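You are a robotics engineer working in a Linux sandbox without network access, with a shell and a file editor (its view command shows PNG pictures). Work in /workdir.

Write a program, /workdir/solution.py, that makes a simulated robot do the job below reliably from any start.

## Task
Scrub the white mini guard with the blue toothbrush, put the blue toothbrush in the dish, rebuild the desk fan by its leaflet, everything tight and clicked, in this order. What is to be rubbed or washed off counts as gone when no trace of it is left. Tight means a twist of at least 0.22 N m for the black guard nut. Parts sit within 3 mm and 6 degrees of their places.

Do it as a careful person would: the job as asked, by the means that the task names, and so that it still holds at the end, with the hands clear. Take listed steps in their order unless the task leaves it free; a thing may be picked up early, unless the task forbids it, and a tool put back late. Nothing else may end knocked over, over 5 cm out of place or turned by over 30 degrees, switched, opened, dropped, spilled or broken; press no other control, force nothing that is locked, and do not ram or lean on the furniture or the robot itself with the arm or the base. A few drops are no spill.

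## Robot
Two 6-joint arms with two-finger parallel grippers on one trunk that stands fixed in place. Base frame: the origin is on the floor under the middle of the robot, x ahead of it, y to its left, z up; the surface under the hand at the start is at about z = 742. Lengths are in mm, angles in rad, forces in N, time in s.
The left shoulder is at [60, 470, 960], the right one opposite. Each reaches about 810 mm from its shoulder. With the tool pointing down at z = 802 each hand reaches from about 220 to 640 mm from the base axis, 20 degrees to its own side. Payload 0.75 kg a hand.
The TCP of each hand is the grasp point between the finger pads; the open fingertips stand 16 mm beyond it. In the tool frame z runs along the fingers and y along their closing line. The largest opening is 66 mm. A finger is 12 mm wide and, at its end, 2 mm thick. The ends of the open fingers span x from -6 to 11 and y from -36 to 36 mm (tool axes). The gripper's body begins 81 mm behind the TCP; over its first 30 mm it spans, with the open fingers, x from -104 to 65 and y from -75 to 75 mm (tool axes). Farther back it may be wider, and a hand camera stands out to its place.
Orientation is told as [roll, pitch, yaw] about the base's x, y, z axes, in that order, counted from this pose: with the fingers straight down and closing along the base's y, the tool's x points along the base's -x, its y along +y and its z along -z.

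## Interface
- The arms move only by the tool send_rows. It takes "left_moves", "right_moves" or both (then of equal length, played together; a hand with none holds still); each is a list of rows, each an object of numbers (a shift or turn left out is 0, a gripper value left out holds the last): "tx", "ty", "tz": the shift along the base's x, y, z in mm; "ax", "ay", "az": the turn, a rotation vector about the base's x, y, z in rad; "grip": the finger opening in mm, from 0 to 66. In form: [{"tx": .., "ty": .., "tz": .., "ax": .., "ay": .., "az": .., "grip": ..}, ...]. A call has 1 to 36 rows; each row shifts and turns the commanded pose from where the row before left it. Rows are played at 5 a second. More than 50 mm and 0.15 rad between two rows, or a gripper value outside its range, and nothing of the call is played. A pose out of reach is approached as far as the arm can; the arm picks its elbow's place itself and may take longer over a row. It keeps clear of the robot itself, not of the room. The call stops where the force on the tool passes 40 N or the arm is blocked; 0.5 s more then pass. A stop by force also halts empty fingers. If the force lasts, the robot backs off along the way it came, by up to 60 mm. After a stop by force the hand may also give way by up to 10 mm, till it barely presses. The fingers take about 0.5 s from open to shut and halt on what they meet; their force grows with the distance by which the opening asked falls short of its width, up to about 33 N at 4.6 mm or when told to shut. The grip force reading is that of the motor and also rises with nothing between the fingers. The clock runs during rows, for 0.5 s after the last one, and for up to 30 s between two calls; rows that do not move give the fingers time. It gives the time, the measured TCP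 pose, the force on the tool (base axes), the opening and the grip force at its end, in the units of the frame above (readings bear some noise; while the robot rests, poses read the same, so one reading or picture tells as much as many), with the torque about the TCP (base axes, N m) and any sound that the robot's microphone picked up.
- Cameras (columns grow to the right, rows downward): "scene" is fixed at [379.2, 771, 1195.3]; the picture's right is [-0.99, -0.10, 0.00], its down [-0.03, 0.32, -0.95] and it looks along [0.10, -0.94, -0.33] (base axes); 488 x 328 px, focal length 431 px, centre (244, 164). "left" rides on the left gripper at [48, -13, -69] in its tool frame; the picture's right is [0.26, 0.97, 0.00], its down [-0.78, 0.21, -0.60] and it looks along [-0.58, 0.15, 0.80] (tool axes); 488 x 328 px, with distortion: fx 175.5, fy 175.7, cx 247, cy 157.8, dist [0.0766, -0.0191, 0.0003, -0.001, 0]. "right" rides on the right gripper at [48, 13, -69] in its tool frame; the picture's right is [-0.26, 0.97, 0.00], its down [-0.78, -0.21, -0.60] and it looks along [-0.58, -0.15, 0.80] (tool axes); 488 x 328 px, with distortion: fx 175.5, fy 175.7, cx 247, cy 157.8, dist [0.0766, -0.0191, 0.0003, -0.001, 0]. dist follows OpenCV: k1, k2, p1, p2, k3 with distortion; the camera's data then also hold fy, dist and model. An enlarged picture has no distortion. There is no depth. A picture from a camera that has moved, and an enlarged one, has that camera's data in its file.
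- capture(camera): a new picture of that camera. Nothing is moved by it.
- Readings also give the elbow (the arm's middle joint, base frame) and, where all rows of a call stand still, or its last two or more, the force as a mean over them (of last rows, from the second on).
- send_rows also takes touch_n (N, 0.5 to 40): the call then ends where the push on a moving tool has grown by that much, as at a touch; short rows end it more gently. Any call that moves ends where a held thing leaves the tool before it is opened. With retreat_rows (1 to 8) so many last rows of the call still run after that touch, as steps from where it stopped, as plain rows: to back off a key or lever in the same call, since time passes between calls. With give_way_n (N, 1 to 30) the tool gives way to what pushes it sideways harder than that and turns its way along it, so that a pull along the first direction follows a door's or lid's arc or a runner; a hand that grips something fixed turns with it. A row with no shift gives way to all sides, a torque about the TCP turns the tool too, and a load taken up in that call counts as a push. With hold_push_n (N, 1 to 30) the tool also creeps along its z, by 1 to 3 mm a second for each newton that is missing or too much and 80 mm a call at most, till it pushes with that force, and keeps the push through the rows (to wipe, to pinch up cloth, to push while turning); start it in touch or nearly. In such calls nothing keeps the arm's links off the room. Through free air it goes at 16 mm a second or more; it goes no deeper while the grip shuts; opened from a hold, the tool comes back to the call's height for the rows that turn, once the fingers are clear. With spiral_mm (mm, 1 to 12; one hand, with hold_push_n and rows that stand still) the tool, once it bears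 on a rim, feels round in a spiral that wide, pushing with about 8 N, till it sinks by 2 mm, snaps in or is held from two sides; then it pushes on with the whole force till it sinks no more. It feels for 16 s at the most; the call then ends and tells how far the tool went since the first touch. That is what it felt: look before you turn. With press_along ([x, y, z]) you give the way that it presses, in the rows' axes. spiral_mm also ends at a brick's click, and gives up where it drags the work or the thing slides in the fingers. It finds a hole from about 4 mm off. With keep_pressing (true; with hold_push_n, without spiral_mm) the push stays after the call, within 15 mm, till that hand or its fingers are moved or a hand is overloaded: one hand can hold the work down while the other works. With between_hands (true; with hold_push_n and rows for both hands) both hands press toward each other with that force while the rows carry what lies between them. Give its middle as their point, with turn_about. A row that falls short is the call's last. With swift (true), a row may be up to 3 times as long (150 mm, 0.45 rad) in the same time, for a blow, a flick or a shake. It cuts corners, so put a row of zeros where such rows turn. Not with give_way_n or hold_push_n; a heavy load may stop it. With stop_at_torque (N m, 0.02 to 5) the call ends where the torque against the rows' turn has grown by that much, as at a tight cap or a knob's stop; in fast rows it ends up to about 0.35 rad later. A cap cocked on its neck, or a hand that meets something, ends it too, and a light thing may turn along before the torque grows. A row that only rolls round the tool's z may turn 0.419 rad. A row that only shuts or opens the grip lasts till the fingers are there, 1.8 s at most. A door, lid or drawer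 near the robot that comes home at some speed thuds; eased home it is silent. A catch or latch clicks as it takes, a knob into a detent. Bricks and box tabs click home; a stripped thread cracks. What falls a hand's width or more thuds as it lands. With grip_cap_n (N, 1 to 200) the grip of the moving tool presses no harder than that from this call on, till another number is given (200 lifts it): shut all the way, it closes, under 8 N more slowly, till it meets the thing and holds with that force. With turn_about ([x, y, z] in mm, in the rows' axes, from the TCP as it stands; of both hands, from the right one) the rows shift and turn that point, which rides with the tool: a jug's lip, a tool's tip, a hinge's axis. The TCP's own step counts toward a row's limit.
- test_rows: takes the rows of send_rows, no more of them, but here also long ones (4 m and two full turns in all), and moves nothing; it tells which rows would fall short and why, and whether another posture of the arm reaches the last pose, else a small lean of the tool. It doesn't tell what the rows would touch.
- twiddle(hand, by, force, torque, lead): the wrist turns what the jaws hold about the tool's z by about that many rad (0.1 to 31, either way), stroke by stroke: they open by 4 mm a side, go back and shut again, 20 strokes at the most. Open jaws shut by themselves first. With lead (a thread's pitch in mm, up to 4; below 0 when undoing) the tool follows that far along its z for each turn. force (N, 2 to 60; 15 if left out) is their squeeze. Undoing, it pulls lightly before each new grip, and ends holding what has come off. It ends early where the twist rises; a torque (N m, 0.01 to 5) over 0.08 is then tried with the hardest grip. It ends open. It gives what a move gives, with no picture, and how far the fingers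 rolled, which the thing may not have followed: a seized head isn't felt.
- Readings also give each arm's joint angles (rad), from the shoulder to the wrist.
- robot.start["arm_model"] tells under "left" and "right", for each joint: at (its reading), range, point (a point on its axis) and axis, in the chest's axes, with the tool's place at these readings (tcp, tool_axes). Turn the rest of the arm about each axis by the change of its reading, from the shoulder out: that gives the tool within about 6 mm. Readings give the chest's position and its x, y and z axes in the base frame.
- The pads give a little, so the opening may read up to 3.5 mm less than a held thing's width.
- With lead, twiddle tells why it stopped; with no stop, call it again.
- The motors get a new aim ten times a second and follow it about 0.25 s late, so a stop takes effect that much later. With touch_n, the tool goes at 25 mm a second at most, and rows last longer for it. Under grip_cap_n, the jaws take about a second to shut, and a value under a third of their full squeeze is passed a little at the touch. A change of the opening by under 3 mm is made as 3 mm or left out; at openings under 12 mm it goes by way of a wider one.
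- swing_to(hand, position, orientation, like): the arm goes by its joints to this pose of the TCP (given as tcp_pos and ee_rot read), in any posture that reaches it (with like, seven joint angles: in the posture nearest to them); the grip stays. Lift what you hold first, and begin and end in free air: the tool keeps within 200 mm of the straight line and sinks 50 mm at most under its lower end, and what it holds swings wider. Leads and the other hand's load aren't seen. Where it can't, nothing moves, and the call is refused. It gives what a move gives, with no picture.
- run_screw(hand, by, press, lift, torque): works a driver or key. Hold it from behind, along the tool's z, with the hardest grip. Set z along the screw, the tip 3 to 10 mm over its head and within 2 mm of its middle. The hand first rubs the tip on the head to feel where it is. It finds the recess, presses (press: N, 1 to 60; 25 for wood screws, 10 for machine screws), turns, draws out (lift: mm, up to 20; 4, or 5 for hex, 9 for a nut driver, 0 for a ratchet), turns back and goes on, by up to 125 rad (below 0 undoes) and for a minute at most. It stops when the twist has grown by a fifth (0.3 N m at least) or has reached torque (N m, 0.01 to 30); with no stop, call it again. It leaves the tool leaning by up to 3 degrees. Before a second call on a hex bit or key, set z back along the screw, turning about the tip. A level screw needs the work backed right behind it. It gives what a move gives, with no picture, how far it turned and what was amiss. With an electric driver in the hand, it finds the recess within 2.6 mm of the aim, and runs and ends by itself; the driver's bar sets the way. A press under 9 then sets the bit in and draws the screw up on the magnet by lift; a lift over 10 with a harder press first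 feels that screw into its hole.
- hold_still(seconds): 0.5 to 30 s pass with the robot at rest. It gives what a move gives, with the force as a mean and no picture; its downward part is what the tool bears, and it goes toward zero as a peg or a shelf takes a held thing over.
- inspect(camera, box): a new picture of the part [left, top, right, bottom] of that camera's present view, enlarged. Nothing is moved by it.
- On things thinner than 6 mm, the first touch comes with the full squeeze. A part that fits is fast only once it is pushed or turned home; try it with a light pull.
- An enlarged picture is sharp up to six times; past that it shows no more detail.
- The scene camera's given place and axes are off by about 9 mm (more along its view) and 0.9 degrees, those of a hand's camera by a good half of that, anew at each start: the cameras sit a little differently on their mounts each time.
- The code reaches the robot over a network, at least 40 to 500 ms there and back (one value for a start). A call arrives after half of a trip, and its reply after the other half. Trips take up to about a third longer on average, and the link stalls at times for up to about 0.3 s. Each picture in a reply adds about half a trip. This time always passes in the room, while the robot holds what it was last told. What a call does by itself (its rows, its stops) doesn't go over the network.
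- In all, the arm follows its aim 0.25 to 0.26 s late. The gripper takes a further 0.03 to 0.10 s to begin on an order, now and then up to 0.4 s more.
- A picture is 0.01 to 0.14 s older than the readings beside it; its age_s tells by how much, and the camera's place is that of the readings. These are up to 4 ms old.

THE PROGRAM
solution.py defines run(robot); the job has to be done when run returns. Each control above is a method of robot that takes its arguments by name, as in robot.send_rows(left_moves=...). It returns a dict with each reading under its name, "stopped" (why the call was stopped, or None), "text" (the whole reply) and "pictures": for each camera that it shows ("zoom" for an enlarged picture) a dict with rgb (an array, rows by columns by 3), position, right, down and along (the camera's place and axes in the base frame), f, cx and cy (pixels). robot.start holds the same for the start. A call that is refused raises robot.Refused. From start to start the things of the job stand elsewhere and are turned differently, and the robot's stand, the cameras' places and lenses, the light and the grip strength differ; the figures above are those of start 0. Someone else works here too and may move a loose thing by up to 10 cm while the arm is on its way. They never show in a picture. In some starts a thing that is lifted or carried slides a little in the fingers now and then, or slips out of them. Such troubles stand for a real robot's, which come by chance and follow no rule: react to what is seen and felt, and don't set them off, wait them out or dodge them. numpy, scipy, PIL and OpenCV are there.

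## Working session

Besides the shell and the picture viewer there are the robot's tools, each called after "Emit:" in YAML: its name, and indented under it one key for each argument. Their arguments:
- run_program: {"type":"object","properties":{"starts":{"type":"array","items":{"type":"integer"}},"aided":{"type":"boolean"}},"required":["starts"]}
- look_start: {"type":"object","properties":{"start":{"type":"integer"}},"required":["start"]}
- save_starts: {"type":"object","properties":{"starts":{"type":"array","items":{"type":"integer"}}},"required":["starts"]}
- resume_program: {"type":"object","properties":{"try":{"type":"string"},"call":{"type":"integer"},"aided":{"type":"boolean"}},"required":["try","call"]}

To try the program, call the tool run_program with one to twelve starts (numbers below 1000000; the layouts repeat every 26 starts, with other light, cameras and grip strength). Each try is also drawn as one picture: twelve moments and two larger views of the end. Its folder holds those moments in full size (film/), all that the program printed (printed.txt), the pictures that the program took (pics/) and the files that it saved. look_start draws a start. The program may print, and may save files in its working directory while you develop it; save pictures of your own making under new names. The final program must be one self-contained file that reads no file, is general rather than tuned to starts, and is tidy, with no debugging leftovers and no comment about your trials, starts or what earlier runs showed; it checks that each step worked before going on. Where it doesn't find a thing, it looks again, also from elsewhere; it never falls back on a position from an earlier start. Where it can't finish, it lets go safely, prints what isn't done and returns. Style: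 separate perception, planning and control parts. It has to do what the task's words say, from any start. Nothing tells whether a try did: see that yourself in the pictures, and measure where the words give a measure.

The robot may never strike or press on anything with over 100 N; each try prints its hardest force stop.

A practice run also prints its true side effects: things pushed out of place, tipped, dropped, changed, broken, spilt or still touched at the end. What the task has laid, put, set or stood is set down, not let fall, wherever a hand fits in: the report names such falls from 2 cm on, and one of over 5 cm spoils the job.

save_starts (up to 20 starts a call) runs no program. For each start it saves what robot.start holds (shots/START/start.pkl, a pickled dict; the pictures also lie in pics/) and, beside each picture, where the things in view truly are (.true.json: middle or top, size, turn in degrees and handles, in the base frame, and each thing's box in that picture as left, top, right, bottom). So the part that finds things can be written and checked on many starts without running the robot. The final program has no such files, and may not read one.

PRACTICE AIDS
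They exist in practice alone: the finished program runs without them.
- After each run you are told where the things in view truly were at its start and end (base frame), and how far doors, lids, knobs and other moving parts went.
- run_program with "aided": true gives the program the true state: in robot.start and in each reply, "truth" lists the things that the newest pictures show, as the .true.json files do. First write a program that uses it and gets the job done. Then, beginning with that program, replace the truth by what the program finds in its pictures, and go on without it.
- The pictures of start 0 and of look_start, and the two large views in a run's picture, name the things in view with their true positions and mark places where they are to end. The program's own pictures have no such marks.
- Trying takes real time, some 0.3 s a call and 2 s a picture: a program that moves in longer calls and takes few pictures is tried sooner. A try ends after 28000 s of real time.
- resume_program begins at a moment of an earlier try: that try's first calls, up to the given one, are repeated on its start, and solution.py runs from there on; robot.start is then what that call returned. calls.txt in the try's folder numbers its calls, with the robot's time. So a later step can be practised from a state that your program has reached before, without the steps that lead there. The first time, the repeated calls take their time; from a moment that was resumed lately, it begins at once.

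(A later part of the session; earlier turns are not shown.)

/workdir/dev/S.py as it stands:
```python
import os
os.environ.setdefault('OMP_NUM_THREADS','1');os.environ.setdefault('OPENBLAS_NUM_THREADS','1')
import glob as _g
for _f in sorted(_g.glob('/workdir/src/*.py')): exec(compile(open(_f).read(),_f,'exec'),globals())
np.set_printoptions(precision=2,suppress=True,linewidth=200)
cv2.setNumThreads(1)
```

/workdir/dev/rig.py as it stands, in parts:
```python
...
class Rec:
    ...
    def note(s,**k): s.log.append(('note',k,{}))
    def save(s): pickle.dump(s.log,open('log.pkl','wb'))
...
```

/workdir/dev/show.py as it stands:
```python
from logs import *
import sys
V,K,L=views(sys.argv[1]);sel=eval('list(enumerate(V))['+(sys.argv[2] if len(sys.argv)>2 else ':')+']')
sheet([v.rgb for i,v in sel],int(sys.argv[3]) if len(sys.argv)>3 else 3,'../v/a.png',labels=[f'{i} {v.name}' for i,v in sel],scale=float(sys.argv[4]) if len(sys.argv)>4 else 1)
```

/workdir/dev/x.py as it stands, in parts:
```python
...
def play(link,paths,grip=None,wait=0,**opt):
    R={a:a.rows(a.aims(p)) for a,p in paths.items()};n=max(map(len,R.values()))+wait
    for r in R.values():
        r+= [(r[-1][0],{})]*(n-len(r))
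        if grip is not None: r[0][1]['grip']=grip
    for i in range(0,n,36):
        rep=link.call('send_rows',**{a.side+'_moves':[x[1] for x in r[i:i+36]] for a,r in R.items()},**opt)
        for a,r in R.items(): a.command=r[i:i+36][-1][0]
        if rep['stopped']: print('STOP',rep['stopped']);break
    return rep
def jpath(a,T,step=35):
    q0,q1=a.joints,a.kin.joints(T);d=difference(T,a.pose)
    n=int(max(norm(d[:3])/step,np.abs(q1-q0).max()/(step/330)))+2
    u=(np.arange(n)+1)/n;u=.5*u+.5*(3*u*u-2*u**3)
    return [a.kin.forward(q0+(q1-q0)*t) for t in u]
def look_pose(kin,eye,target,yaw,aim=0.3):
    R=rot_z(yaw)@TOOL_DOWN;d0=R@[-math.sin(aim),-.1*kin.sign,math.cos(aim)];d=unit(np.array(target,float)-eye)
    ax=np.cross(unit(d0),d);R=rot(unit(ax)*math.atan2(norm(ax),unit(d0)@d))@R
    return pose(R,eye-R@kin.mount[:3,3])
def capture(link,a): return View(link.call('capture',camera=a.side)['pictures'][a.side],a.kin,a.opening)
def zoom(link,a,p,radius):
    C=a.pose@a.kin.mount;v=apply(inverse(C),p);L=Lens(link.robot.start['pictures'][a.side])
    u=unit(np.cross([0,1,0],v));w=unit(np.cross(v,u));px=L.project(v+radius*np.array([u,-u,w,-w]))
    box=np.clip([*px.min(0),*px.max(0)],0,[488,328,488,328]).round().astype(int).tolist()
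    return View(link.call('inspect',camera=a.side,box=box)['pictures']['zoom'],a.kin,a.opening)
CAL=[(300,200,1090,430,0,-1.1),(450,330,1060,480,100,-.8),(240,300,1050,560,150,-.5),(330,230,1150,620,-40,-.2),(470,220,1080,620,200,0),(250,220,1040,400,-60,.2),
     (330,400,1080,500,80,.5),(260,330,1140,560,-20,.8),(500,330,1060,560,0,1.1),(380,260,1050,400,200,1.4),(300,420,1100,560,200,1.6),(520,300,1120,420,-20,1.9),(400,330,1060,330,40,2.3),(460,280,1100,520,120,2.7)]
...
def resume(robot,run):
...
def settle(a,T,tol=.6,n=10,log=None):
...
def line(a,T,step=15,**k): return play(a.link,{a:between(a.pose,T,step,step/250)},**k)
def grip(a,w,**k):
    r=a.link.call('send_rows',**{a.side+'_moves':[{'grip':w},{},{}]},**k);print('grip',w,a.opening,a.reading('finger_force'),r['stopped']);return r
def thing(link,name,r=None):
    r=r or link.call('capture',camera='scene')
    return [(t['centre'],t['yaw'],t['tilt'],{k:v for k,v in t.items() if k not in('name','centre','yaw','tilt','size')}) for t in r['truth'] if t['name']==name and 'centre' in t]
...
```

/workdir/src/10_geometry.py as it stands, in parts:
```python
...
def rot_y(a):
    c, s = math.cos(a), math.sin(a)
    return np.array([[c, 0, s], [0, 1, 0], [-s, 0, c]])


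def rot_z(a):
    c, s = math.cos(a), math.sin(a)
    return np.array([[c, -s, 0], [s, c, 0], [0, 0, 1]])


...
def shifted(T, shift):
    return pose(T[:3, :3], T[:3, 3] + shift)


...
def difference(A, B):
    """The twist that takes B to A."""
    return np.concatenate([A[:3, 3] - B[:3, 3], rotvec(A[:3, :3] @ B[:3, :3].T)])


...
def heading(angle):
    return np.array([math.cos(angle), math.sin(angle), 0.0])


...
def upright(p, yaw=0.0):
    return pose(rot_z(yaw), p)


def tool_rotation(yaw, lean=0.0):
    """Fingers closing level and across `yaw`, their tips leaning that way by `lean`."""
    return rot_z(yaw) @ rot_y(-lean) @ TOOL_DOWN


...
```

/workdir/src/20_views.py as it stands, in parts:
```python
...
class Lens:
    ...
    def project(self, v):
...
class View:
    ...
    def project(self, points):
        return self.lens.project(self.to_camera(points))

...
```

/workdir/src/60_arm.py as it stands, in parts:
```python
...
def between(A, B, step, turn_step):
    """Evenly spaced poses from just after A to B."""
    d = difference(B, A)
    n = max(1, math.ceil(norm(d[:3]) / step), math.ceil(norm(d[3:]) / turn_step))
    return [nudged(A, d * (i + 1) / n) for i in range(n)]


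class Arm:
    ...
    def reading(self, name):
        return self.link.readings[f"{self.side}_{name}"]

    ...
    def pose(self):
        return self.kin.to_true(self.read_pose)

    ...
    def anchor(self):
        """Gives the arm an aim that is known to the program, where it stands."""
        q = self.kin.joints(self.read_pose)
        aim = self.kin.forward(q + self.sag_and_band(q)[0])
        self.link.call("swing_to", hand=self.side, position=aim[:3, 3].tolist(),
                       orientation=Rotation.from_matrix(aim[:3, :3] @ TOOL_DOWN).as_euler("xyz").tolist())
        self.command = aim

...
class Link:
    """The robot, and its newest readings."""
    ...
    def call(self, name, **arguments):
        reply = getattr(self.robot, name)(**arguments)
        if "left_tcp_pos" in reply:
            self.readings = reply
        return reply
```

Emit:
resume_program:
  try: "008_start14"
  call: 44
  aided: true

```text
start 14: the program ran to its end; ended at 176 s after 72 calls; force stops 0; side effects: sf brush is still touched; picture: runs/011_start14/film.png
truly, at the start (base frame, mm): blue toothbrush middle [474.0, -308.0, 759.0], turned -179.0 degrees; white mini guard middle [372.0, 59.0, 769.0], turned -15.0 degrees; dish top [325.0, -221.0, 746.0], turned -90.0 degrees; teal front guard middle [675.0, -211.0, 765.0], turned -180.0 degrees; black guard nut middle [643.0, 171.0, 749.0], turned -83.0 degrees; yellow impeller middle [624.0, 33.0, 762.0], turned 115.0 degrees; orange rim cap middle [529.0, -155.0, 750.0], turned 61.0 degrees; orange rim cap middle [405.0, -120.0, 750.0], turned -88.0 degrees; dish middle [325.0, -221.0, 748.0], turned -90.0 degrees; yellow shaft cap middle [368.0, 251.0, 753.0], turned 90.0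 degrees; brass thumb nut middle [315.0, 250.0, 749.0], turned 90.0 degrees; brush rest middle [445.0, -308.0, 752.0], turned -89.0 degrees; white thermal fuse middle [368.0, 306.0, 754.0], turned -90.0 degrees; front motor shield middle [450.0, 281.0, 756.0], turned -90.0 degrees; brass thumb nut middle [315.0, 302.0, 749.0], turned 90.0 degrees; rotor middle [565.0, 271.0, 820.0], turned 90.0 degrees
truly, at the end (base frame, mm): blue toothbrush middle [289.0, -7.0, 876.0], turned -136.0 degrees; white mini guard middle [376.0, 61.0, 769.0], turned -15.0 degrees; dish top [325.0, -221.0, 746.0], turned -90.0 degrees; teal front guard middle [675.0, -211.0, 765.0], turned -180.0 degrees; black guard nut middle [643.0, 171.0, 749.0], turned -83.0 degrees; yellow impeller middle [624.0, 33.0, 762.0], turned 115.0 degrees; orange rim cap middle [529.0, -155.0, 750.0], turned 61.0 degrees; orange rim cap middle [405.0, -120.0, 750.0], turned -88.0 degrees; yellow shaft cap middle [368.0, 251.0, 753.0], turned 90.0 degrees; front motor shield middle [450.0, 281.0, 756.0], turned -90.0 degrees; brass thumb nut middle [315.0, 250.0, 749.0], turned 90.0 degrees; white thermal fuse middle [368.0, 306.0, 754.0], turned -90.0 degrees; rotor middle [565.0, 271.0, 820.0], turned 90.0 degrees; brass thumb nut middle [315.0, 302.0, 749.0], turned 90.0 degrees; drilled block middle [565.0, 271.0, 764.0], turned 90.0 degrees; black capacitor middle [377.0, 368.0, 757.0], turned -90.0 degrees
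(3, array([ 0.39,  0.52,  0.01,  0.  , -0.  ,  0.  ]))
grip 0 17.2 31.8 None
(3, array([-0.3 , -0.36,  0.51,  0.  ,  0.  , -0.  ]))
(0, array([ 0.18,  0.31, -0.81,  0.  ,  0.01,  0.  ]))
grip 0 10.9 31.8 None
[([474.0, -307.0, 788.0], -178.0, 180, {'foot_top_z': [774.0, 801.0]})] [([374.0, 59.0, 769.0], -15.0, 1, {'foot_top_z': [741.0, 798.0]})]
(2, array([ 0.24, -0.38,  0.21, -0.  , -0.  , -0.  ]))
call 25
574.0482647237017
2 [ 5.58 -1.    3.51  0.01  0.   -0.01] [4.3, 5.2, 0.9] [] [([360.0, 5.0, 783.0], -137.0, 166, {'foot_top_z': [746.0, 819.0]})] [([376.0, 60.0, 771.0], -15.0, 3, {'foot_top_z': [737.0, 804.0]})]
574.0482647237017
5 [ 4.88 -1.09  0.79  0.   -0.   -0.  ] [3.7, 5.4, -0.1] [] [([358.0, 3.0, 772.0], -137.0, 172, {'foot_top_z': [746.0, 799.0]})] [([376.0, 60.0, 771.0], -15.0, 3, {'foot_top_z': [737.0, 805.0]})]
574.0482647237017
5 [ 5.33 -2.51  0.32  0.01 -0.01  0.  ] [4.2, 4.9, 0.7] [] [([358.0, 1.0, 771.0], -136.0, 173, {'foot_top_z': [747.0, 795.0]})] [([376.0, 60.0, 770.0], -15.0, 2, {'foot_top_z': [737.0, 804.0]})]
574.0482647237017
9 [ 6.53 -2.9  -0.49  0.01 -0.   -0.  ] [4.8, 5.7, 0.5] [] [([360.0, 1.0, 771.0], -137.0, 173, {'foot_top_z': [746.0, 796.0]})] [([377.0, 60.0, 771.0], -15.0, 2, {'foot_top_z': [737.0, 804.0]})]
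grip 40 40.0 0.0 None
```

```bash
cd /workdir/dev && python3 show.py 011 : 4 .8
```

```text
(no output)
```

View /workdir/v/a.png

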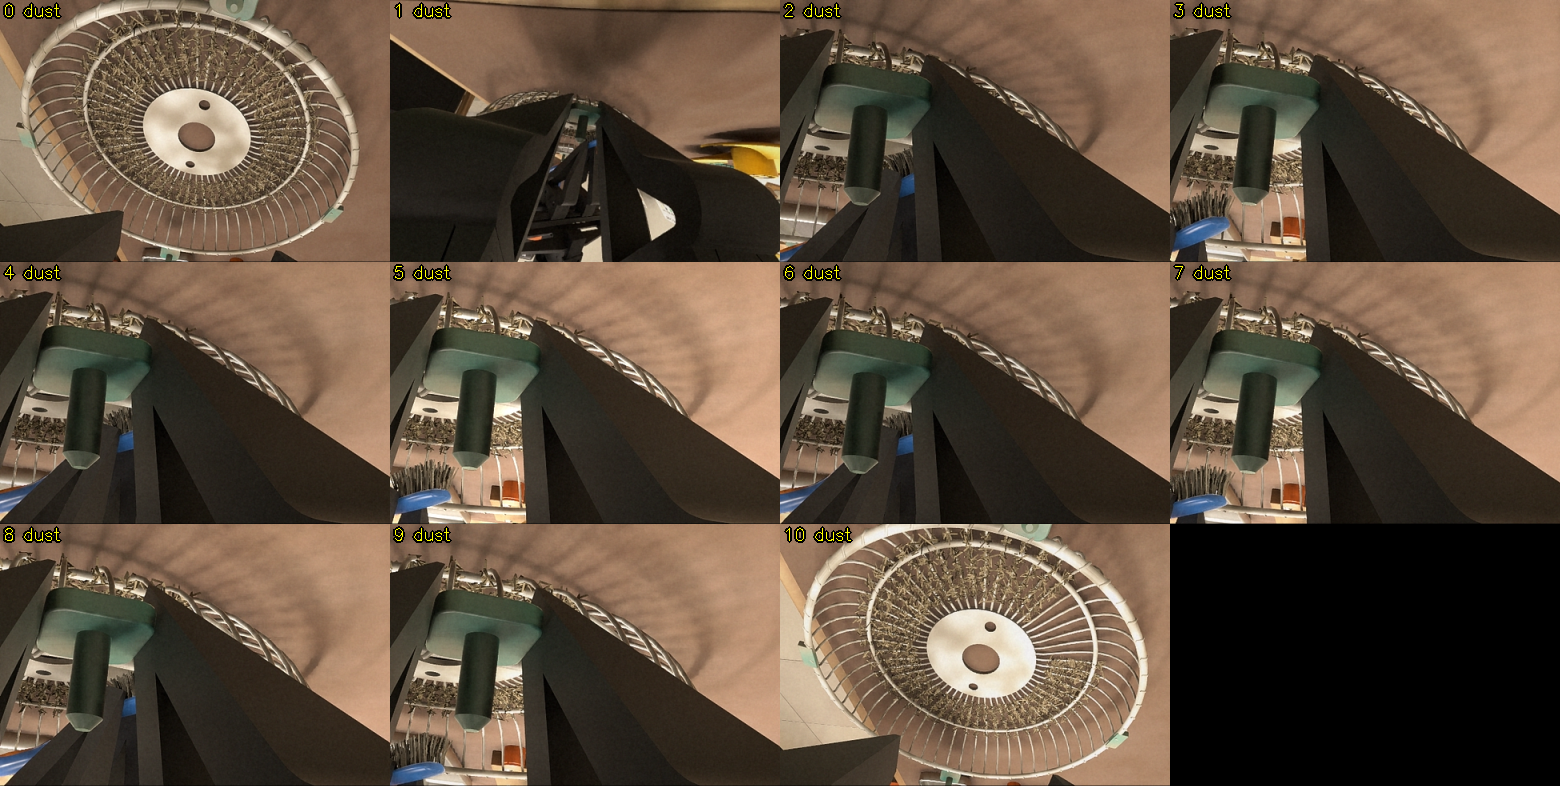

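```bash
cd /workdir
cat >> dev/x.py <<'E'
def dust(v,c,yaw):
    out=[]
    for k in range(8):
        a=yaw+math.radians(45*k)+np.radians(np.arange(5,40,.4));r=np.arange(46,68,.5)
        P=np.array([c[0],c[1],747])+r[:,None,None]*np.stack([np.cos(a),np.sin(a),0*a],-1)
        px=v.project(P).astype(np.float32);g=np.log(cv2.remap(v.rgb,px[...,0],px[...,1],1).mean(2)+5)
        out.append(int(100*np.abs(g[3:]-g[:-3]).mean()))
    return out
E
cat > solution.py <<'E'
import sys;sys.path.insert(0,'/workdir/dev')
from x import *
def run(robot):
    link,L,R=resume(robot,'008')
    B=upright([476.5,-304.8,744],math.radians(1));G=np.array([374,61,745.])
    g=pose(tool_rotation(0,.7),[8,0,23])@pose(p=[-2,0,-3]);T=B@g
    play(link,{R:jpath(R,shifted(T,[0,-30,160])),L:jpath(L,look_pose(L.kin,np.array([420,260,1020.]),G,-1.7))},grip=40)
    g=pose(tool_rotation(0,.7),[-12,0,23])@pose(p=[-2,0,-3]);T=B@g
    line(R,shifted(T,[0,0,25]));settle(R,shifted(T,[0,0,25]),1);line(R,T,6);print(settle(R,T,1,4))
    grip(R,0);line(R,shifted(T,[0,0,30]),8);print(thing(link,'blue toothbrush'))
    line(R,shifted(T,[0,-20,200]),25)
    def at(p,az=.8,tilt=.3): return pose(rot_z(az)@rot_y(tilt),p)@pose(p=[-92,0,-3])@g
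    play(link,{R:jpath(R,at(G+[0,0,190]))})
    line(R,at(G+[0,0,30]));print('call',sum(n!='note' for n,_,_ in link.robot.log)-1)
    link.robot.note(name='dust')
    for k,depth,tilt in [(1,2,.3),(0,5,.35),(2,5,.5)]:
        for it in range(10):
            line(R,at(G+[0,0,25],tilt=tilt));settle(R,at(G+[0,0,25],tilt=tilt),1.5,2)
            v=zoom(link,L,G,100);r=link.robot.log[-1][2];w=thing(link,'white mini guard',r)[0];b=thing(link,'blue toothbrush')[0]
            d=dust(v,w[0],math.radians(w[1]));off=b[3]['foot_top_z'][0]-(R.pose[2,3]-at(G*[1,1,0],tilt=tilt)[2,3])
            print(k,it,d,w[:3],b[2],round(off,1))
            if it==0: d0=d[k]
            if d[k]<.45*d0: break
            G=np.array([w[0][0]+2,w[0][1]+2,745]);a=math.radians(w[1]+22.5+45*k)
            P=lambda r,z:at(G+r*heading(a)+[0,0,z-off+(r-40)*.08],tilt=tilt)
            path=[P(45,10),P(45,5),P(45,0),P(45,-depth)]+(between(P(45,-depth),P(70,-depth),9,1)+between(P(70,-depth),P(45,-depth),9,1))*3
            play(link,{R:path})
    link.robot.save()
E
```

```text
(no output)
```

Emit:
resume_program:
  try: "008_start14"
  call: 44
  aided: true

```text
start 14: the program ran to its end; ended at 331 s after 192 calls; force stops 3, the hardest at 53 N; side effects: sf dish was pushed out of place; sf brush is still touched; picture: runs/012_start14/film.png
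truly, at the start (base frame, mm): blue toothbrush middle [474.0, -308.0, 759.0], turned -179.0 degrees; white mini guard middle [372.0, 59.0, 769.0], turned -15.0 degrees; dish top [325.0, -221.0, 746.0], turned -90.0 degrees; teal front guard middle [675.0, -211.0, 765.0], turned -180.0 degrees; black guard nut middle [643.0, 171.0, 749.0], turned -83.0 degrees; yellow impeller middle [624.0, 33.0, 762.0], turned 115.0 degrees; orange rim cap middle [529.0, -155.0, 750.0], turned 61.0 degrees; orange rim cap middle [405.0, -120.0, 750.0], turned -88.0 degrees; dish middle [325.0, -221.0, 748.0], turned -90.0 degrees; yellow shaft cap middle [368.0, 251.0, 753.0], turned 90.0 degrees; brass thumb nut middle [315.0, 250.0, 749.0], turned 90.0 degrees; brush rest middle [445.0, -308.0, 752.0], turned -89.0 degrees; white thermal fuse middle [368.0, 306.0, 754.0], turned -90.0 degrees; front motor shield middle [450.0, 281.0, 756.0], turned -90.0 degrees; brass thumb nut middle [315.0, 302.0, 749.0], turned 90.0 degrees; rotor middle [565.0, 271.0, 820.0], turned 90.0 degrees
truly, at the end (base frame, mm): blue toothbrush middle [389.0, 91.0, 770.0], turned 159.0 degrees; white mini guard middle [279.0, -136.0, 772.0], turned 13.0 degrees; dish top [301.0, -326.0, 746.0], turned -83.0 degrees; teal front guard middle [675.0, -211.0, 765.0], turned -180.0 degrees; black guard nut middle [643.0, 171.0, 749.0], turned -83.0 degrees; yellow impeller middle [626.0, 30.0, 762.0], turned 107.0 degrees; orange rim cap middle [529.0, -155.0, 750.0], turned 61.0 degrees; orange rim cap middle [449.0, -127.0, 750.0], turned -94.0 degrees; yellow shaft cap middle [368.0, 251.0, 753.0], turned 90.0 degrees; brass thumb nut middle [315.0, 250.0, 749.0], turned 90.0 degrees; front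 motor shield middle [450.0, 281.0, 756.0], turned -90.0 degrees; white thermal fuse middle [368.0, 306.0, 754.0], turned -90.0 degrees; brass thumb nut middle [315.0, 302.0, 749.0], turned 90.0 degrees; rotor middle [565.0, 271.0, 820.0], turned 90.0 degrees; drilled block middle [565.0, 271.0, 764.0], turned 90.0 degrees; brass thumb nut middle [315.0, 354.0, 749.0], turned 90.0 degrees
19] ([372.0, 59.0, 769.0], -15.0, 0) 163 -1.9
1 1 [22, 21, 19, 23, 22, 15, 15, 19] ([372.0, 59.0, 769.0], -15.0, 0) 166 2.3
1 2 [21, 22, 19, 24, 23, 15, 15, 20] ([372.0, 59.0, 769.0], -15.0, 0) 169 7.0
1 3 [23, 22, 19, 25, 24, 17, 15, 19] ([372.0, 59.0, 769.0], -15.0, 0) 171 11.9
1 4 [22, 21, 18, 24, 22, 17, 15, 19] ([372.0, 59.0, 769.0], -15.0, 0) 175 18.7
1 5 [21, 21, 18, 23, 21, 19, 14, 19] ([376.0, 64.0, 769.0], -15.0, 0) 175 19.8
1 6 [22, 25, 22, 27, 20, 19, 12, 19] ([373.0, 60.0, 771.0], -14.0, 3) 175 25.1
1 7 [22, 22, 19, 24, 21, 20, 15, 20] ([376.0, 65.0, 769.0], -13.0, 0) 174 25.9
1 8 [22, 21, 19, 23, 21, 20, 16, 19] ([378.0, 69.0, 769.0], -12.0, 0) 175 26.8
1 9 [22, 22, 19, 23, 20, 19, 17, 19] ([380.0, 73.0, 769.0], -11.0, 0) 175 28.2
0 0 [22, 22, 20, 24, 21, 19, 15, 19] ([382.0, 77.0, 769.0], -11.0, 1) 172 28.7
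0 1 [21, 21, 18, 21, 23, 21, 15, 18] ([392.0, 76.0, 769.0], -21.0, 0) 175 34.3
0 2 [20, 20, 18, 21, 23, 19, 13, 19] ([400.0, 72.0, 769.0], -25.0, 0) 176 36.8
0 3 [14, 14, 19, 21, 24, 19, 15, 18] ([409.0, 70.0, 769.0], -23.0, 0) 176 37.9
0 4 [14, 14, 18, 21, 24, 19, 14, 19] ([417.0, 66.0, 769.0], -24.0, 0) 176 38.1
0 5 [15, 15, 20, 22, 24, 20, 19, 19] ([425.0, 63.0, 769.0], -24.0, 0) 176 37.3
0 6 [15, 15, 18, 21, 24, 22, 20, 19] ([433.0, 59.0, 769.0], -24.0, 0) 176 38.6
0 7 [15, 16, 19, 21, 26, 22, 20, 19] ([445.0, 56.0, 769.0], -24.0, 0) 176 38.5
0 8 [15, 16, 19, 19, 27, 20, 18, 19] ([452.0, 54.0, 769.0], -22.0, 0) 176 37.9
0 9 [16, 17, 19, 19, 26, 20, 18, 20] ([460.0, 49.0, 769.0], -25.0, 0) 176 39.6
2 0 [16, 16, 19, 21, 24, 23, 18, 19] ([468.0, 45.0, 769.0], -22.0, 0) 168 36.9
2 1 [16, 16, 19, 20, 25, 22, 18, 19] ([467.0, 52.0, 769.0], -22.0, 0) 170 41.2
2 2 [15, 16, 19, 20, 25, 22, 16, 19] ([468.0, 58.0, 769.0], -23.0, 0) 172 45.6
2 3 [16, 15, 19, 21, 26, 22, 15, 16] ([469.0, 62.0, 769.0], -23.0, 0) 172 45.7
2 4 [15, 16, 19, 20, 24, 23, 18, 22] ([469.0, 62.0, 769.0], -23.0, 0) 172 44.1
2 5 [15, 16, 19, 22, 26, 21, 14, 19] ([461.0, 50.0, 769.0], -23.0, 0) 173 46.1
2 6 [15, 5, 20, 24, 22, 19, 23, 24] ([389.0, 14.0, 770.0], 35.0, 2) 168 48.9
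STOP stopped in row 5 (right hand): the force on the tool passed its limit at 47 N (the readings are from after the stop); the commanded pose is now the measured one
2 7 [17, 8, 24, 22, 16, 19, 23, 25] ([333.0, -66.0, 769.0], 44.0, 0) 156 32.5
2 8 [18, 10, 20, 18, 20, 15, 20, 24] ([279.0, -137.0, 772.0], 13.0, 5) 168 46.7
2 9 [18, 11, 15, 13, 16, 10, 14, 25] ([279.0, -136.0, 772.0], 13.0, 4) 145 31.3
```

```bash
cd /workdir
sed -i "s/if rep\['stopped'\]: print('STOP',rep\['stopped'\]);break/if rep['stopped']:\n            print('STOP',rep['stopped'])\n            for a in R: a.command=a.read_pose\n            break/" dev/x.py
cat > solution.py <<'E'
import sys;sys.path.insert(0,'/workdir/dev')
from x import *
def run(robot):
    link,L,R=resume(robot,'008')
    B=upright([476.5,-304.8,744],math.radians(1));G=np.array([374,61,745.])
    g=pose(tool_rotation(math.pi,0),[82,0,9])@pose(p=[-2.5,0,-16]);T=B@g
    play(link,{R:jpath(R,shifted(T,[0,-30,160])),L:jpath(L,look_pose(L.kin,np.array([420,280,1040.]),G,-1.7))},grip=40)
    line(R,shifted(T,[0,0,25]));settle(R,shifted(T,[0,0,25]),1);line(R,T,6);print(settle(R,T,1,4))
    grip(R,0);line(R,shifted(T,[0,0,30]),8);print(thing(link,'blue toothbrush'))
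    line(R,shifted(T,[0,-20,200]),25)
    def at(p,az=1.03,tilt=.3): return pose(rot_z(az+math.pi)@rot_y(tilt),p)@pose(p=[-94,0,-3])@g
    play(link,{R:jpath(R,at(G+[-30,-60,190],tilt=.6))})
    line(R,at(G+[0,0,30],tilt=.5));print('call',sum(n!='note' for n,_,_ in link.robot.log)-1)
    link.robot.note(name='dust')
    for k,depth,tilt,mode in [(5,3,.25,'t'),(7,3,.45,'t'),(1,3,.65,'t'),(3,3,.45,'r')]:
        for it in range(6):
            line(R,at(G+[0,0,25],tilt=tilt),wait=1)
            v=zoom(link,L,G,100);r=link.robot.log[-1][2];w=thing(link,'white mini guard',r)[0];b=thing(link,'blue toothbrush',r)[0]
            d=dust(v,w[0],math.radians(w[1]))
            print(k,it,d[k],w[0][:2],w[1],180-b[2],end=' ')
            if it==0: d0=d[k]
            if d[k]<.6*d0: print();break
            G=np.array([w[0][0]+2,w[0][1]+2,745]);a=math.radians(w[1]+22.5+45*k)
            P=lambda s,z:at(G+(56*heading(a+s/56) if mode=='t' else (56+s)*heading(a))+[0,0,z],tilt=tilt)
            path=[P(0,15),P(0,8),P(0,3),P(0,-depth)]+[P(s,-depth) for s in(7,13,7,0,-7,-13,-7,0)]*3
            play(link,{R:path});print(difference(R.pose,P(0,0))[:3],R.reading('ft_force')[2])
    link.robot.save()
E
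```

```text
(no output)
```

Emit:
resume_program:
  try: "008_start14"
  call: 44
  aided: true

```text
start 14: the program ran to its end; ended at 235 s after 78 calls; force stops 0; side effects: sf brush is still touched; picture: runs/013_start14/film.png
truly, at the start (base frame, mm): blue toothbrush middle [474.0, -308.0, 759.0], turned -179.0 degrees; white mini guard middle [372.0, 59.0, 769.0], turned -15.0 degrees; dish top [325.0, -221.0, 746.0], turned -90.0 degrees; teal front guard middle [675.0, -211.0, 765.0], turned -180.0 degrees; black guard nut middle [643.0, 171.0, 749.0], turned -83.0 degrees; yellow impeller middle [624.0, 33.0, 762.0], turned 115.0 degrees; orange rim cap middle [529.0, -155.0, 750.0], turned 61.0 degrees; orange rim cap middle [405.0, -120.0, 750.0], turned -88.0 degrees; dish middle [325.0, -221.0, 748.0], turned -90.0 degrees; yellow shaft cap middle [368.0, 251.0, 753.0], turned 90.0 degrees; brass thumb nut middle [315.0, 250.0, 749.0], turned 90.0 degrees; brush rest middle [445.0, -308.0, 752.0], turned -89.0 degrees; white thermal fuse middle [368.0, 306.0, 754.0], turned -90.0 degrees; front motor shield middle [450.0, 281.0, 756.0], turned -90.0 degrees; brass thumb nut middle [315.0, 302.0, 749.0], turned 90.0 degrees; rotor middle [565.0, 271.0, 820.0], turned 90.0 degrees
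truly, at the end (base frame, mm): blue toothbrush middle [445.0, 182.0, 811.0], turned 60.0 degrees; white mini guard middle [438.0, 75.0, 769.0], turned -35.0 degrees; dish top [325.0, -221.0, 746.0], turned -90.0 degrees; teal front guard middle [675.0, -211.0, 765.0], turned -180.0 degrees; black guard nut middle [643.0, 171.0, 749.0], turned -83.0 degrees; yellow impeller middle [624.0, 33.0, 762.0], turned 115.0 degrees; orange rim cap middle [405.0, -120.0, 750.0], turned -88.0 degrees; yellow shaft cap middle [368.0, 251.0, 753.0], turned 90.0 degrees; brass thumb nut middle [315.0, 250.0, 749.0], turned 90.0 degrees; front motor shield middle [450.0, 281.0, 756.0], turned -90.0 degrees; white thermal fuse middle [368.0, 306.0, 754.0], turned -90.0 degrees; brass thumb nut middle [315.0, 302.0, 749.0], turned 90.0 degrees; rotor middle [565.0, 271.0, 820.0], turned 90.0 degrees; drilled block middle [565.0, 271.0, 764.0], turned 90.0 degrees; black capacitor middle [377.0, 368.0, 757.0], turned -90.0 degrees; brass thumb nut middle [315.0, 354.0, 749.0], turned 90.0 degrees
(3, array([ 0.73,  0.07,  0.42, -0.  , -0.  , -0.  ]))
grip 0 10.9 32.2 None
[([475.0, -307.0, 789.0], -179.0, 180, {'foot_top_z': [775.0, 803.0]})]
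call 20
5 0 11 [372.0, 59.0] -15.0 14 [-3.59  2.79  1.32] 0.3
5 1 19 [380.0, 43.0] -44.0 14 [-1.04  1.41  1.7 ] -0.6
5 2 20 [363.0, 55.0] -12.0 13 [-5.06  3.02  0.95] -0.7
5 3 6 [368.0, 50.0] -24.0 13 
7 0 20 [368.0, 50.0] -24.0 24 [-0.37 -0.84  2.15] 4.9
7 1 19 [381.0, 58.0] -33.0 24 [-0.51  0.11  1.97] 2.3
7 2 19 [393.0, 63.0] -45.0 23 [-0.89  0.99  1.7 ] 3.0
7 3 9 [407.0, 65.0] -59.0 23 
1 0 12 [407.0, 65.0] -59.0 34 [ 1.64 -1.85  3.96] 3.5
1 1 22 [425.0, 51.0] -16.0 33 [ 2.37 -1.74  3.85] 4.1
1 2 21 [432.0, 51.0] -4.0 34 [ 2.1  -1.07  3.66] 1.2
1 3 23 [427.0, 60.0] -21.0 33 [ 3.68 -3.8   3.81] 3.8
1 4 22 [429.0, 63.0] -23.0 33 [ 1.27 -0.19  3.94] 3.6
1 5 22 [434.0, 66.0] -22.0 33 [ 0.88 -0.67  3.48] 4.0
3 0 21 [438.0, 75.0] -35.0 21 [-4.44 -4.69 20.11] -0.4
3 1 21 [438.0, 75.0] -35.0 22 [-0.57 -7.51 20.02] 0.9
3 2 21 [438.0, 75.0] -35.0 22 [-1.19 -7.21 20.51] -0.3
3 3 21 [438.0, 75.0] -35.0 22 [-1.39 -6.9  19.01] 0.6
3 4 21 [438.0, 75.0] -35.0 22 [-1.09 -7.1  19.91] 1.6
3 5 21 [438.0, 75.0] -35.0 21 [-2.09 -7.   20.91] 0.8
```

```bash
cd /workdir && python3 - <<'E'
s=open('solution.py').read()
a=s.index("    play(link,{R:jpath(R,shifted(T,[0,-30,160]))");b=s.index("    def at(")
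s=s[:a]+s[b:]
s=s.replace("    play(link,{R:jpath(R,at(G+[-30,-60,190],tilt=.6))})\n","")
s=s.replace("[(5,3,.25,'t'),(7,3,.45,'t'),(1,3,.65,'t'),(3,3,.45,'r')]","[(1,4,.65,'r'),(5,4,.25,'r'),(7,4,.45,'r'),(3,4,.45,'r'),(2,8,.65,'r'),(6,8,.3,'r'),(4,1,.3,'r')]").replace("range(6)","range(5)")
s=s.replace("line(R,at(G+[0,0,25],tilt=tilt),wait=1)","line(R,shifted(R.pose,[0,0,20]));line(R,at(G+[-50,-90,70],tilt=tilt),25,wait=1)")
s=s.replace("if d[k]<.6*d0: print();break","if d[k]<.6*d0 or it==4: print();break")
s=s.replace("path=[P(0,15)","path=between(R.pose,P(0,70),25,.1)+[P(0,50),P(0,30),P(0,15)").replace("]*3","]*2")
open('solution.py','w').write(s)
E
```

```text
(no output)
```

Emit:
resume_program:
  try: "013_start14"
  call: 64
  aided: true

```text
start 14: the program ran to its end; ended at 330 s after 121 calls; force stops 0; side effects: sf brush is still touched; picture: runs/014_start14/film.png
truly, at the start (base frame, mm): blue toothbrush middle [474.0, -308.0, 759.0], turned -179.0 degrees; white mini guard middle [372.0, 59.0, 769.0], turned -15.0 degrees; dish top [325.0, -221.0, 746.0], turned -90.0 degrees; teal front guard middle [675.0, -211.0, 765.0], turned -180.0 degrees; black guard nut middle [643.0, 171.0, 749.0], turned -83.0 degrees; yellow impeller middle [624.0, 33.0, 762.0], turned 115.0 degrees; orange rim cap middle [529.0, -155.0, 750.0], turned 61.0 degrees; orange rim cap middle [405.0, -120.0, 750.0], turned -88.0 degrees; dish middle [325.0, -221.0, 748.0], turned -90.0 degrees; yellow shaft cap middle [368.0, 251.0, 753.0], turned 90.0 degrees; brass thumb nut middle [315.0, 250.0, 749.0], turned 90.0 degrees; brush rest middle [445.0, -308.0, 752.0], turned -89.0 degrees; white thermal fuse middle [368.0, 306.0, 754.0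], turned -90.0 degrees; front motor shield middle [450.0, 281.0, 756.0], turned -90.0 degrees; brass thumb nut middle [315.0, 302.0, 749.0], turned 90.0 degrees; rotor middle [565.0, 271.0, 820.0], turned 90.0 degrees
truly, at the end (base frame, mm): blue toothbrush middle [365.0, 35.0, 841.0], turned 59.0 degrees; white mini guard middle [371.0, 49.0, 769.0], turned -32.0 degrees; dish top [325.0, -221.0, 746.0], turned -90.0 degrees; teal front guard middle [675.0, -211.0, 765.0], turned -180.0 degrees; black guard nut middle [643.0, 171.0, 749.0], turned -83.0 degrees; yellow impeller middle [624.0, 33.0, 762.0], turned 115.0 degrees; orange rim cap middle [529.0, -155.0, 750.0], turned 61.0 degrees; orange rim cap middle [405.0, -120.0, 750.0], turned -88.0 degrees; dish middle [325.0, -221.0, 748.0], turned -90.0 degrees; yellow shaft cap middle [368.0, 251.0, 753.0], turned 90.0 degrees; front motor shield middle [450.0, 281.0, 756.0], turned -90.0 degrees; rotor middle [565.0, 271.0, 820.0], turned 90.0 degrees; white thermal fuse middle [368.0, 306.0, 754.0], turned -90.0 degrees; brass thumb nut middle [315.0, 250.0, 749.0], turned 90.0 degrees; brass thumb nut middle [315.0, 302.0, 749.0], turned 90.0 degrees; drilled block middle [565.0, 271.0, 764.0], turned 90.0 degrees
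call 4
1 0 22 [372.0, 59.0] -15.0 36 [0.47 0.54 3.46] 4.6
1 1 22 [372.0, 59.0] -15.0 36 [0.58 0.44 3.47] 5.9
1 2 22 [372.0, 60.0] -15.0 36 [1.19 0.63 3.08] 4.8
1 3 12 [373.0, 61.0] -15.0 35 
5 0 20 [373.0, 61.0] -15.0 13 [2.55 1.97 0.56] 0.0
5 1 19 [373.0, 61.0] -15.0 11 [3.33 1.78 0.35] 0.7
5 2 19 [373.0, 61.0] -15.0 10 [3.04 2.68 0.26] 0.0
5 3 6 [373.0, 61.0] -15.0 10 
7 0 19 [373.0, 61.0] -15.0 22 [0.3  6.18 1.85] 1.8
7 1 19 [372.0, 60.0] -13.0 21 [0.11 3.84 2.22] 1.9
7 2 20 [373.0, 60.0] -14.0 21 [0.8  4.92 2.03] 1.2
7 3 20 [372.0, 59.0] -11.0 21 [-0.11  4.32  2.03] 2.8
7 4 20 [372.0, 59.0] -12.0 21 
3 0 24 [372.0, 59.0] -12.0 22 [3.22 2.03 1.6 ] 3.6
3 1 24 [372.0, 60.0] -11.0 21 [3.35 2.44 1.5 ] 4.2
3 2 25 [372.0, 59.0] -13.0 21 [3.63 1.82 1.5 ] 4.8
3 3 23 [372.0, 59.0] -13.0 20 [1.43 2.94 1.21] 2.6
3 4 23 [371.0, 58.0] -14.0 21 
2 0 17 [371.0, 58.0] -14.0 32 [3.98 4.24 2.36] 7.9
2 1 17 [371.0, 58.0] -14.0 32 [3.43 3.64 2.32] 7.2
2 2 17 [371.0, 59.0] -14.0 31 [3.87 3.22 2.25] 7.5
2 3 4 [371.0, 59.0] -15.0 30 
6 0 16 [371.0, 59.0] -15.0 11 [3.4  5.42 0.04] 1.4
6 1 15 [371.0, 59.0] -15.0 9 [ 3.5   5.41 -0.06] 2.4
6 2 17 [370.0, 59.0] -14.0 9 [3.54 6.07 0.06] 2.2
6 3 9 [371.0, 59.0] -14.0 9 
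4 0 23 [371.0, 59.0] -14.0 9 [3.2  0.76 0.9 ] -0.6
4 1 23 [371.0, 56.0] -20.0 9 [4.53 0.92 0.71] -0.2
4 2 24 [371.0, 51.0] -28.0 9 [5.82 0.72 0.94] -0.3
4 3 24 [371.0, 50.0] -30.0 9 [ 4.38  0.77 -0.37] 0.1
4 4 25 [371.0, 49.0] -32.0 9
```

```bash
cd /workdir
python3 dev/x.py 2>&1 | cut -c1-150; cat > solution.py <<'E'
import sys;sys.path.insert(0,'/workdir/dev')
from x import *
def run(robot):
    link=Link(Rec(robot));arms={h:Arm(link,h) for h in SIDES}
    for a in arms.values(): a.anchor()
    for x,y,z,tx,ty,yaw in CAL:
        play(link,{a:jpath(a,look_pose(a.kin,np.array([x,-y*a.kin.sign,z]),[tx,-ty*a.kin.sign,750],yaw*a.kin.sign)) for a in arms.values()},wait=2)
        for a in arms.values():
            capture(link,a);link.call('inspect',camera=a.side,box=[70,0,418,234])
    link.robot.save()
E
```

```text
[ 335.36 -183.04 1015.04] [ 0.55 -0.2   2.19  0.94  0.69  0.89] [ 405.56 -361.7  1022.26]
[ 471.9  -299.18  984.32] [0.03 0.33 1.65 0.93 1.38 0.41] [ 594.73 -446.53  974.27]
[ 312.95 -289.69 1008.42] [ 0.44 -0.55  2.45  0.53  0.59  0.33] [ 390.73 -402.36 1143.17]
[ 393.42 -200.99 1102.11] [ 0.48 -0.12  1.72  0.52  1.04  0.28] [ 510.61 -280.44 1231.93]
[ 526.42 -220.19 1016.97] [0.46 0.49 1.02 0.08 1.45 0.4 ] [ 660.42 -230.52 1154.22]
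[ 301.3  -168.53  996.69] [ 0.63 -0.16  2.13  0.77  0.81 -0.27] [ 430.08 -201.33 1135.4 ]
[ 378.48 -342.99 1040.56] [ 0.03 -0.15  1.94  0.66  1.32 -0.84] [ 482.89 -339.37 1201.77]
[ 314.66 -274.42 1107.14] [ 0.47 -0.44  1.95  0.34  1.15 -0.49] [ 363.63 -234.88 1288.63]
[ 523.61 -257.9  1022.58] [ 0.22  0.47  1.14  0.57  1.49 -1.06] [ 582.13 -201.78 1196.72]
[ 394.24 -220.74  976.43] [ 0.65  0.3   1.46 -0.02  1.5  -0.76] [ 427.38  -63.44 1081.6 ]
[ 344.44 -362.5  1056.7 ] [ 0.35 -0.51  2.15  0.03  0.99 -1.14] [ 295.92 -239.2  1195.78]
[ 501.62 -229.28 1077.37] [ 0.33  0.62  0.64  0.46  1.91 -1.48] [ 475.   -147.93 1249.34]
[ 375.96 -259.97 1019.09] [ 0.36 -0.01  1.79  0.46  1.29 -2.02] [ 289.07 -209.67 1182.86]
[ 452.57 -231.03 1031.42] [ 0.57  0.08  1.63 -0.05  1.03 -1.98] [ 289.14 -167.83 1110.16]
```

Emit:
run_program:
  starts: [4,5,6,10]

```text
start 4: the program ran to its end; ended at 56 s after 72 calls; force stops 0; side effects: none; picture: runs/015_start4/film.png
truly, at the start (base frame, mm): blue toothbrush middle [527.0, -200.0, 759.0], turned 179.0 degrees; white mini guard middle [430.0, 225.0, 769.0], turned -91.0 degrees; dish top [325.0, -71.0, 746.0], turned -90.0 degrees; teal front guard middle [662.0, -58.0, 765.0], turned 179.0 degrees; black guard nut middle [607.0, 334.0, 749.0], turned -54.0 degrees; yellow impeller middle [658.0, 193.0, 762.0], turned 97.0 degrees; orange rim cap middle [455.0, 91.0, 750.0], turned -166.0 degrees; orange rim cap middle [675.0, 315.0, 750.0], turned -115.0 degrees; dish middle [325.0, -71.0, 748.0], turned -90.0 degrees; yellow shaft cap middle [368.0, 401.0, 753.0], turned 90.0 degrees; brass thumb nut middle [315.0, 400.0, 749.0], turned 90.0 degrees; front motor shield middle [450.0, 431.0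, 756.0], turned -90.0 degrees; brush rest middle [498.0, -199.0, 752.0], turned -91.0 degrees; rotor middle [565.0, 421.0, 820.0], turned 90.0 degrees; white thermal fuse middle [368.0, 456.0, 754.0], turned -90.0 degrees; brass thumb nut middle [315.0, 452.0, 749.0], turned 90.0 degrees
truly, at the end (base frame, mm): blue toothbrush middle [527.0, -200.0, 759.0], turned 179.0 degrees; white mini guard middle [430.0, 225.0, 769.0], turned -91.0 degrees; dish top [325.0, -71.0, 746.0], turned -90.0 degrees; teal front guard middle [662.0, -58.0, 765.0], turned 179.0 degrees; black guard nut middle [607.0, 334.0, 749.0], turned -54.0 degrees; yellow impeller middle [658.0, 193.0, 762.0], turned 97.0 degrees; orange rim cap middle [455.0, 91.0, 750.0], turned -166.0 degrees; orange rim cap middle [675.0, 315.0, 750.0], turned -115.0 degrees; brush rest middle [498.0, -199.0, 752.0], turned -91.0 degrees; brown lead middle [493.0, -336.0, 751.0]; blue lead middle [565.0, -336.0, 751.0]; brown plug middle [475.0, -429.0, 770.0], turned 90.0 degrees; rotor middle [565.0, 421.0, 820.0], turned 90.0 degrees; brown plug middle [511.0, -429.0, 770.0], turned 90.0 degrees; blue plug middle [547.0, -429.0, 770.0], turned 90.0 degrees; yellow shaft cap middle [368.0, 401.0, 753.0], turned 90.0 degrees

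start 5: the program ran to its end; ended at 76 s after 72 calls; force stops 0; side effects: none; picture: runs/015_start5/film.png
truly, at the start (base frame, mm): blue toothbrush middle [487.0, -345.0, 759.0], turned -178.0 degrees; white mini guard middle [431.0, 85.0, 769.0], turned -101.0 degrees; dish top [325.0, -221.0, 746.0], turned -90.0 degrees; teal front guard middle [675.0, -211.0, 765.0], turned -180.0 degrees; black guard nut middle [527.0, -152.0, 749.0], turned -168.0 degrees; yellow impeller middle [681.0, 77.0, 762.0], turned 106.0 degrees; orange rim cap middle [433.0, -102.0, 750.0], turned 38.0 degrees; yellow shaft cap middle [368.0, 251.0, 753.0], turned 90.0 degrees; brass thumb nut middle [315.0, 250.0, 749.0], turned 90.0 degrees; dish middle [325.0, -221.0, 748.0], turned -90.0 degrees; brass thumb nut middle [315.0, 302.0, 749.0], turned 90.0 degrees; white thermal fuse middle [368.0, 306.0, 754.0], turned -90.0 degrees; front motor shield middle [450.0, 281.0, 756.0], turned -90.0 degrees; rotor middle [565.0, 271.0, 820.0], turned 90.0 degrees; brush rest middle [458.0, -346.0, 752.0], turned -88.0 degrees; brass thumb nut middle [315.0, 354.0, 749.0], turned 90.0 degrees
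truly, at the end (base frame, mm): blue toothbrush middle [487.0, -345.0, 759.0], turned -178.0 degrees; white mini guard middle [431.0, 85.0, 769.0], turned -101.0 degrees; dish top [325.0, -221.0, 746.0], turned -90.0 degrees; teal front guard middle [675.0, -211.0, 765.0], turned -180.0 degrees; black guard nut middle [527.0, -152.0, 749.0], turned -168.0 degrees; yellow impeller middle [681.0, 77.0, 762.0], turned 106.0 degrees; orange rim cap middle [433.0, -102.0, 750.0], turned 38.0 degrees; orange rim cap middle [497.0, -85.0, 750.0], turned 21.0 degrees; rotor middle [565.0, 271.0, 820.0], turned 90.0 degrees; front motor shield middle [450.0, 281.0, 756.0], turned -90.0 degrees; yellow shaft cap middle [368.0, 251.0, 753.0], turned 90.0 degrees; drilled block middle [565.0, 271.0, 764.0], turned 90.0 degrees; white thermal fuse middle [368.0, 306.0, 754.0], turned -90.0 degrees; brush rest middle [458.0, -346.0, 752.0], turned -88.0 degrees; brass thumb nut middle [315.0, 250.0, 749.0], turned 90.0 degrees; dish middle [325.0, -221.0, 748.0], turned -90.0 degrees

start 6: the program ran to its end; ended at 49 s after 72 calls; force stops 0; side effects: none; picture: runs/015_start6/film.png
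truly, at the start (base frame, mm): blue toothbrush middle [479.0, -236.0, 759.0], turned -180.0 degrees; white mini guard middle [397.0, 171.0, 769.0], turned -89.0 degrees; dish top [325.0, -121.0, 746.0], turned -90.0 degrees; teal front guard middle [644.0, -101.0, 765.0], turned -86.0 degrees; black guard nut middle [574.0, 249.0, 749.0], turned -8.0 degrees; yellow impeller middle [650.0, 118.0, 762.0], turned 82.0 degrees; orange rim cap middle [453.0, 34.0, 750.0], turned 147.0 degrees; orange rim cap middle [402.0, -185.0, 750.0], turned 114.0 degrees; dish middle [325.0, -121.0, 748.0], turned -90.0 degrees; brush rest middle [450.0, -236.0, 752.0], turned -90.0 degrees; yellow shaft cap middle [368.0, 351.0, 753.0], turned 90.0 degrees; brass thumb nut middle [315.0, 350.0, 749.0], turned 90.0 degrees; white thermal fuse middle [368.0, 406.0, 754.0], turned -90.0 degrees; front motor shield middle [450.0, 381.0, 756.0], turned -90.0 degrees; brass thumb nut middle [315.0, 402.0, 749.0], turned 90.0 degrees; rotor middle [565.0, 371.0, 820.0], turned 90.0 degrees
truly, at the end (base frame, mm): blue toothbrush middle [479.0, -236.0, 759.0], turned -180.0 degrees; white mini guard middle [397.0, 171.0, 769.0], turned -89.0 degrees; dish top [325.0, -121.0, 746.0], turned -90.0 degrees; teal front guard middle [644.0, -101.0, 765.0], turned -86.0 degrees; black guard nut middle [574.0, 249.0, 749.0], turned -8.0 degrees; yellow impeller middle [650.0, 118.0, 762.0], turned 82.0 degrees; orange rim cap middle [453.0, 34.0, 750.0], turned 147.0 degrees; orange rim cap middle [402.0, -185.0, 750.0], turned 114.0 degrees; brush rest middle [450.0, -236.0, 752.0], turned -90.0 degrees; rotor middle [565.0, 371.0, 820.0], turned 90.0 degrees; front motor shield middle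 [450.0, 381.0, 756.0], turned -90.0 degrees; yellow shaft cap middle [368.0, 351.0, 753.0], turned 90.0 degrees; brown lead middle [493.0, -386.0, 751.0]; drilled block middle [565.0, 371.0, 764.0], turned 90.0 degrees; dish middle [325.0, -121.0, 748.0], turned -90.0 degrees; brass thumb nut middle [315.0, 350.0, 749.0], turned 90.0 degrees

start 10: the program ran to its end; ended at 51 s after 72 calls; force stops 0; side effects: none; picture: runs/015_start10/film.png
truly, at the start (base frame, mm): blue toothbrush middle [491.0, -348.0, 759.0], turned -179.0 degrees; white mini guard middle [422.0, 47.0, 769.0], turned -87.0 degrees; dish top [325.0, -221.0, 746.0], turned -90.0 degrees; teal front guard middle [675.0, -211.0, 765.0], turned -180.0 degrees; black guard nut middle [647.0, 189.0, 749.0], turned 98.0 degrees; yellow impeller middle [663.0, 62.0, 762.0], turned -82.0 degrees; orange rim cap middle [498.0, 201.0, 750.0], turned 112.0 degrees; orange rim cap middle [543.0, -243.0, 750.0], turned 94.0 degrees; yellow shaft cap middle [368.0, 251.0, 753.0], turned 90.0 degrees; brass thumb nut middle [315.0, 250.0, 749.0], turned 90.0 degrees; brass thumb nut middle [315.0, 302.0, 749.0], turned 90.0 degrees; white thermal fuse middle [368.0, 306.0, 754.0], turned -90.0 degrees; front motor shield middle [450.0, 281.0, 756.0], turned -90.0 degrees; brass thumb nut middle [315.0, 354.0, 749.0], turned 90.0 degrees; rotor middle [565.0, 271.0, 820.0], turned 90.0 degrees; black capacitor middle [377.0, 368.0, 757.0], turned -90.0 degrees
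truly, at the end (base frame, mm): blue toothbrush middle [491.0, -348.0, 759.0], turned -179.0 degrees; white mini guard middle [422.0, 47.0, 769.0], turned -87.0 degrees; dish top [325.0, -221.0, 746.0], turned -90.0 degrees; teal front guard middle [675.0, -211.0, 765.0], turned -180.0 degrees; black guard nut middle [647.0, 189.0, 749.0], turned 98.0 degrees; yellow impeller middle [663.0, 62.0, 762.0], turned -82.0 degrees; orange rim cap middle [498.0, 201.0, 750.0], turned 112.0 degrees; orange rim cap middle [543.0, -243.0, 750.0], turned 94.0 degrees; rotor middle [565.0, 271.0, 820.0], turned 90.0 degrees; front motor shield middle [450.0, 281.0, 756.0], turned -90.0 degrees; yellow shaft cap middle [368.0, 251.0, 753.0], turned 90.0 degrees; drilled block middle [565.0, 271.0, 764.0], turned 90.0 degrees; white thermal fuse middle [368.0, 306.0, 754.0], turned -90.0 degrees; brush rest middle [461.0, -349.0, 752.0], turned -89.0 degrees; brass thumb nut middle [315.0, 250.0, 749.0], turned 90.0 degrees; dish middle [325.0, -221.0, 748.0], turned -90.0 degrees
```

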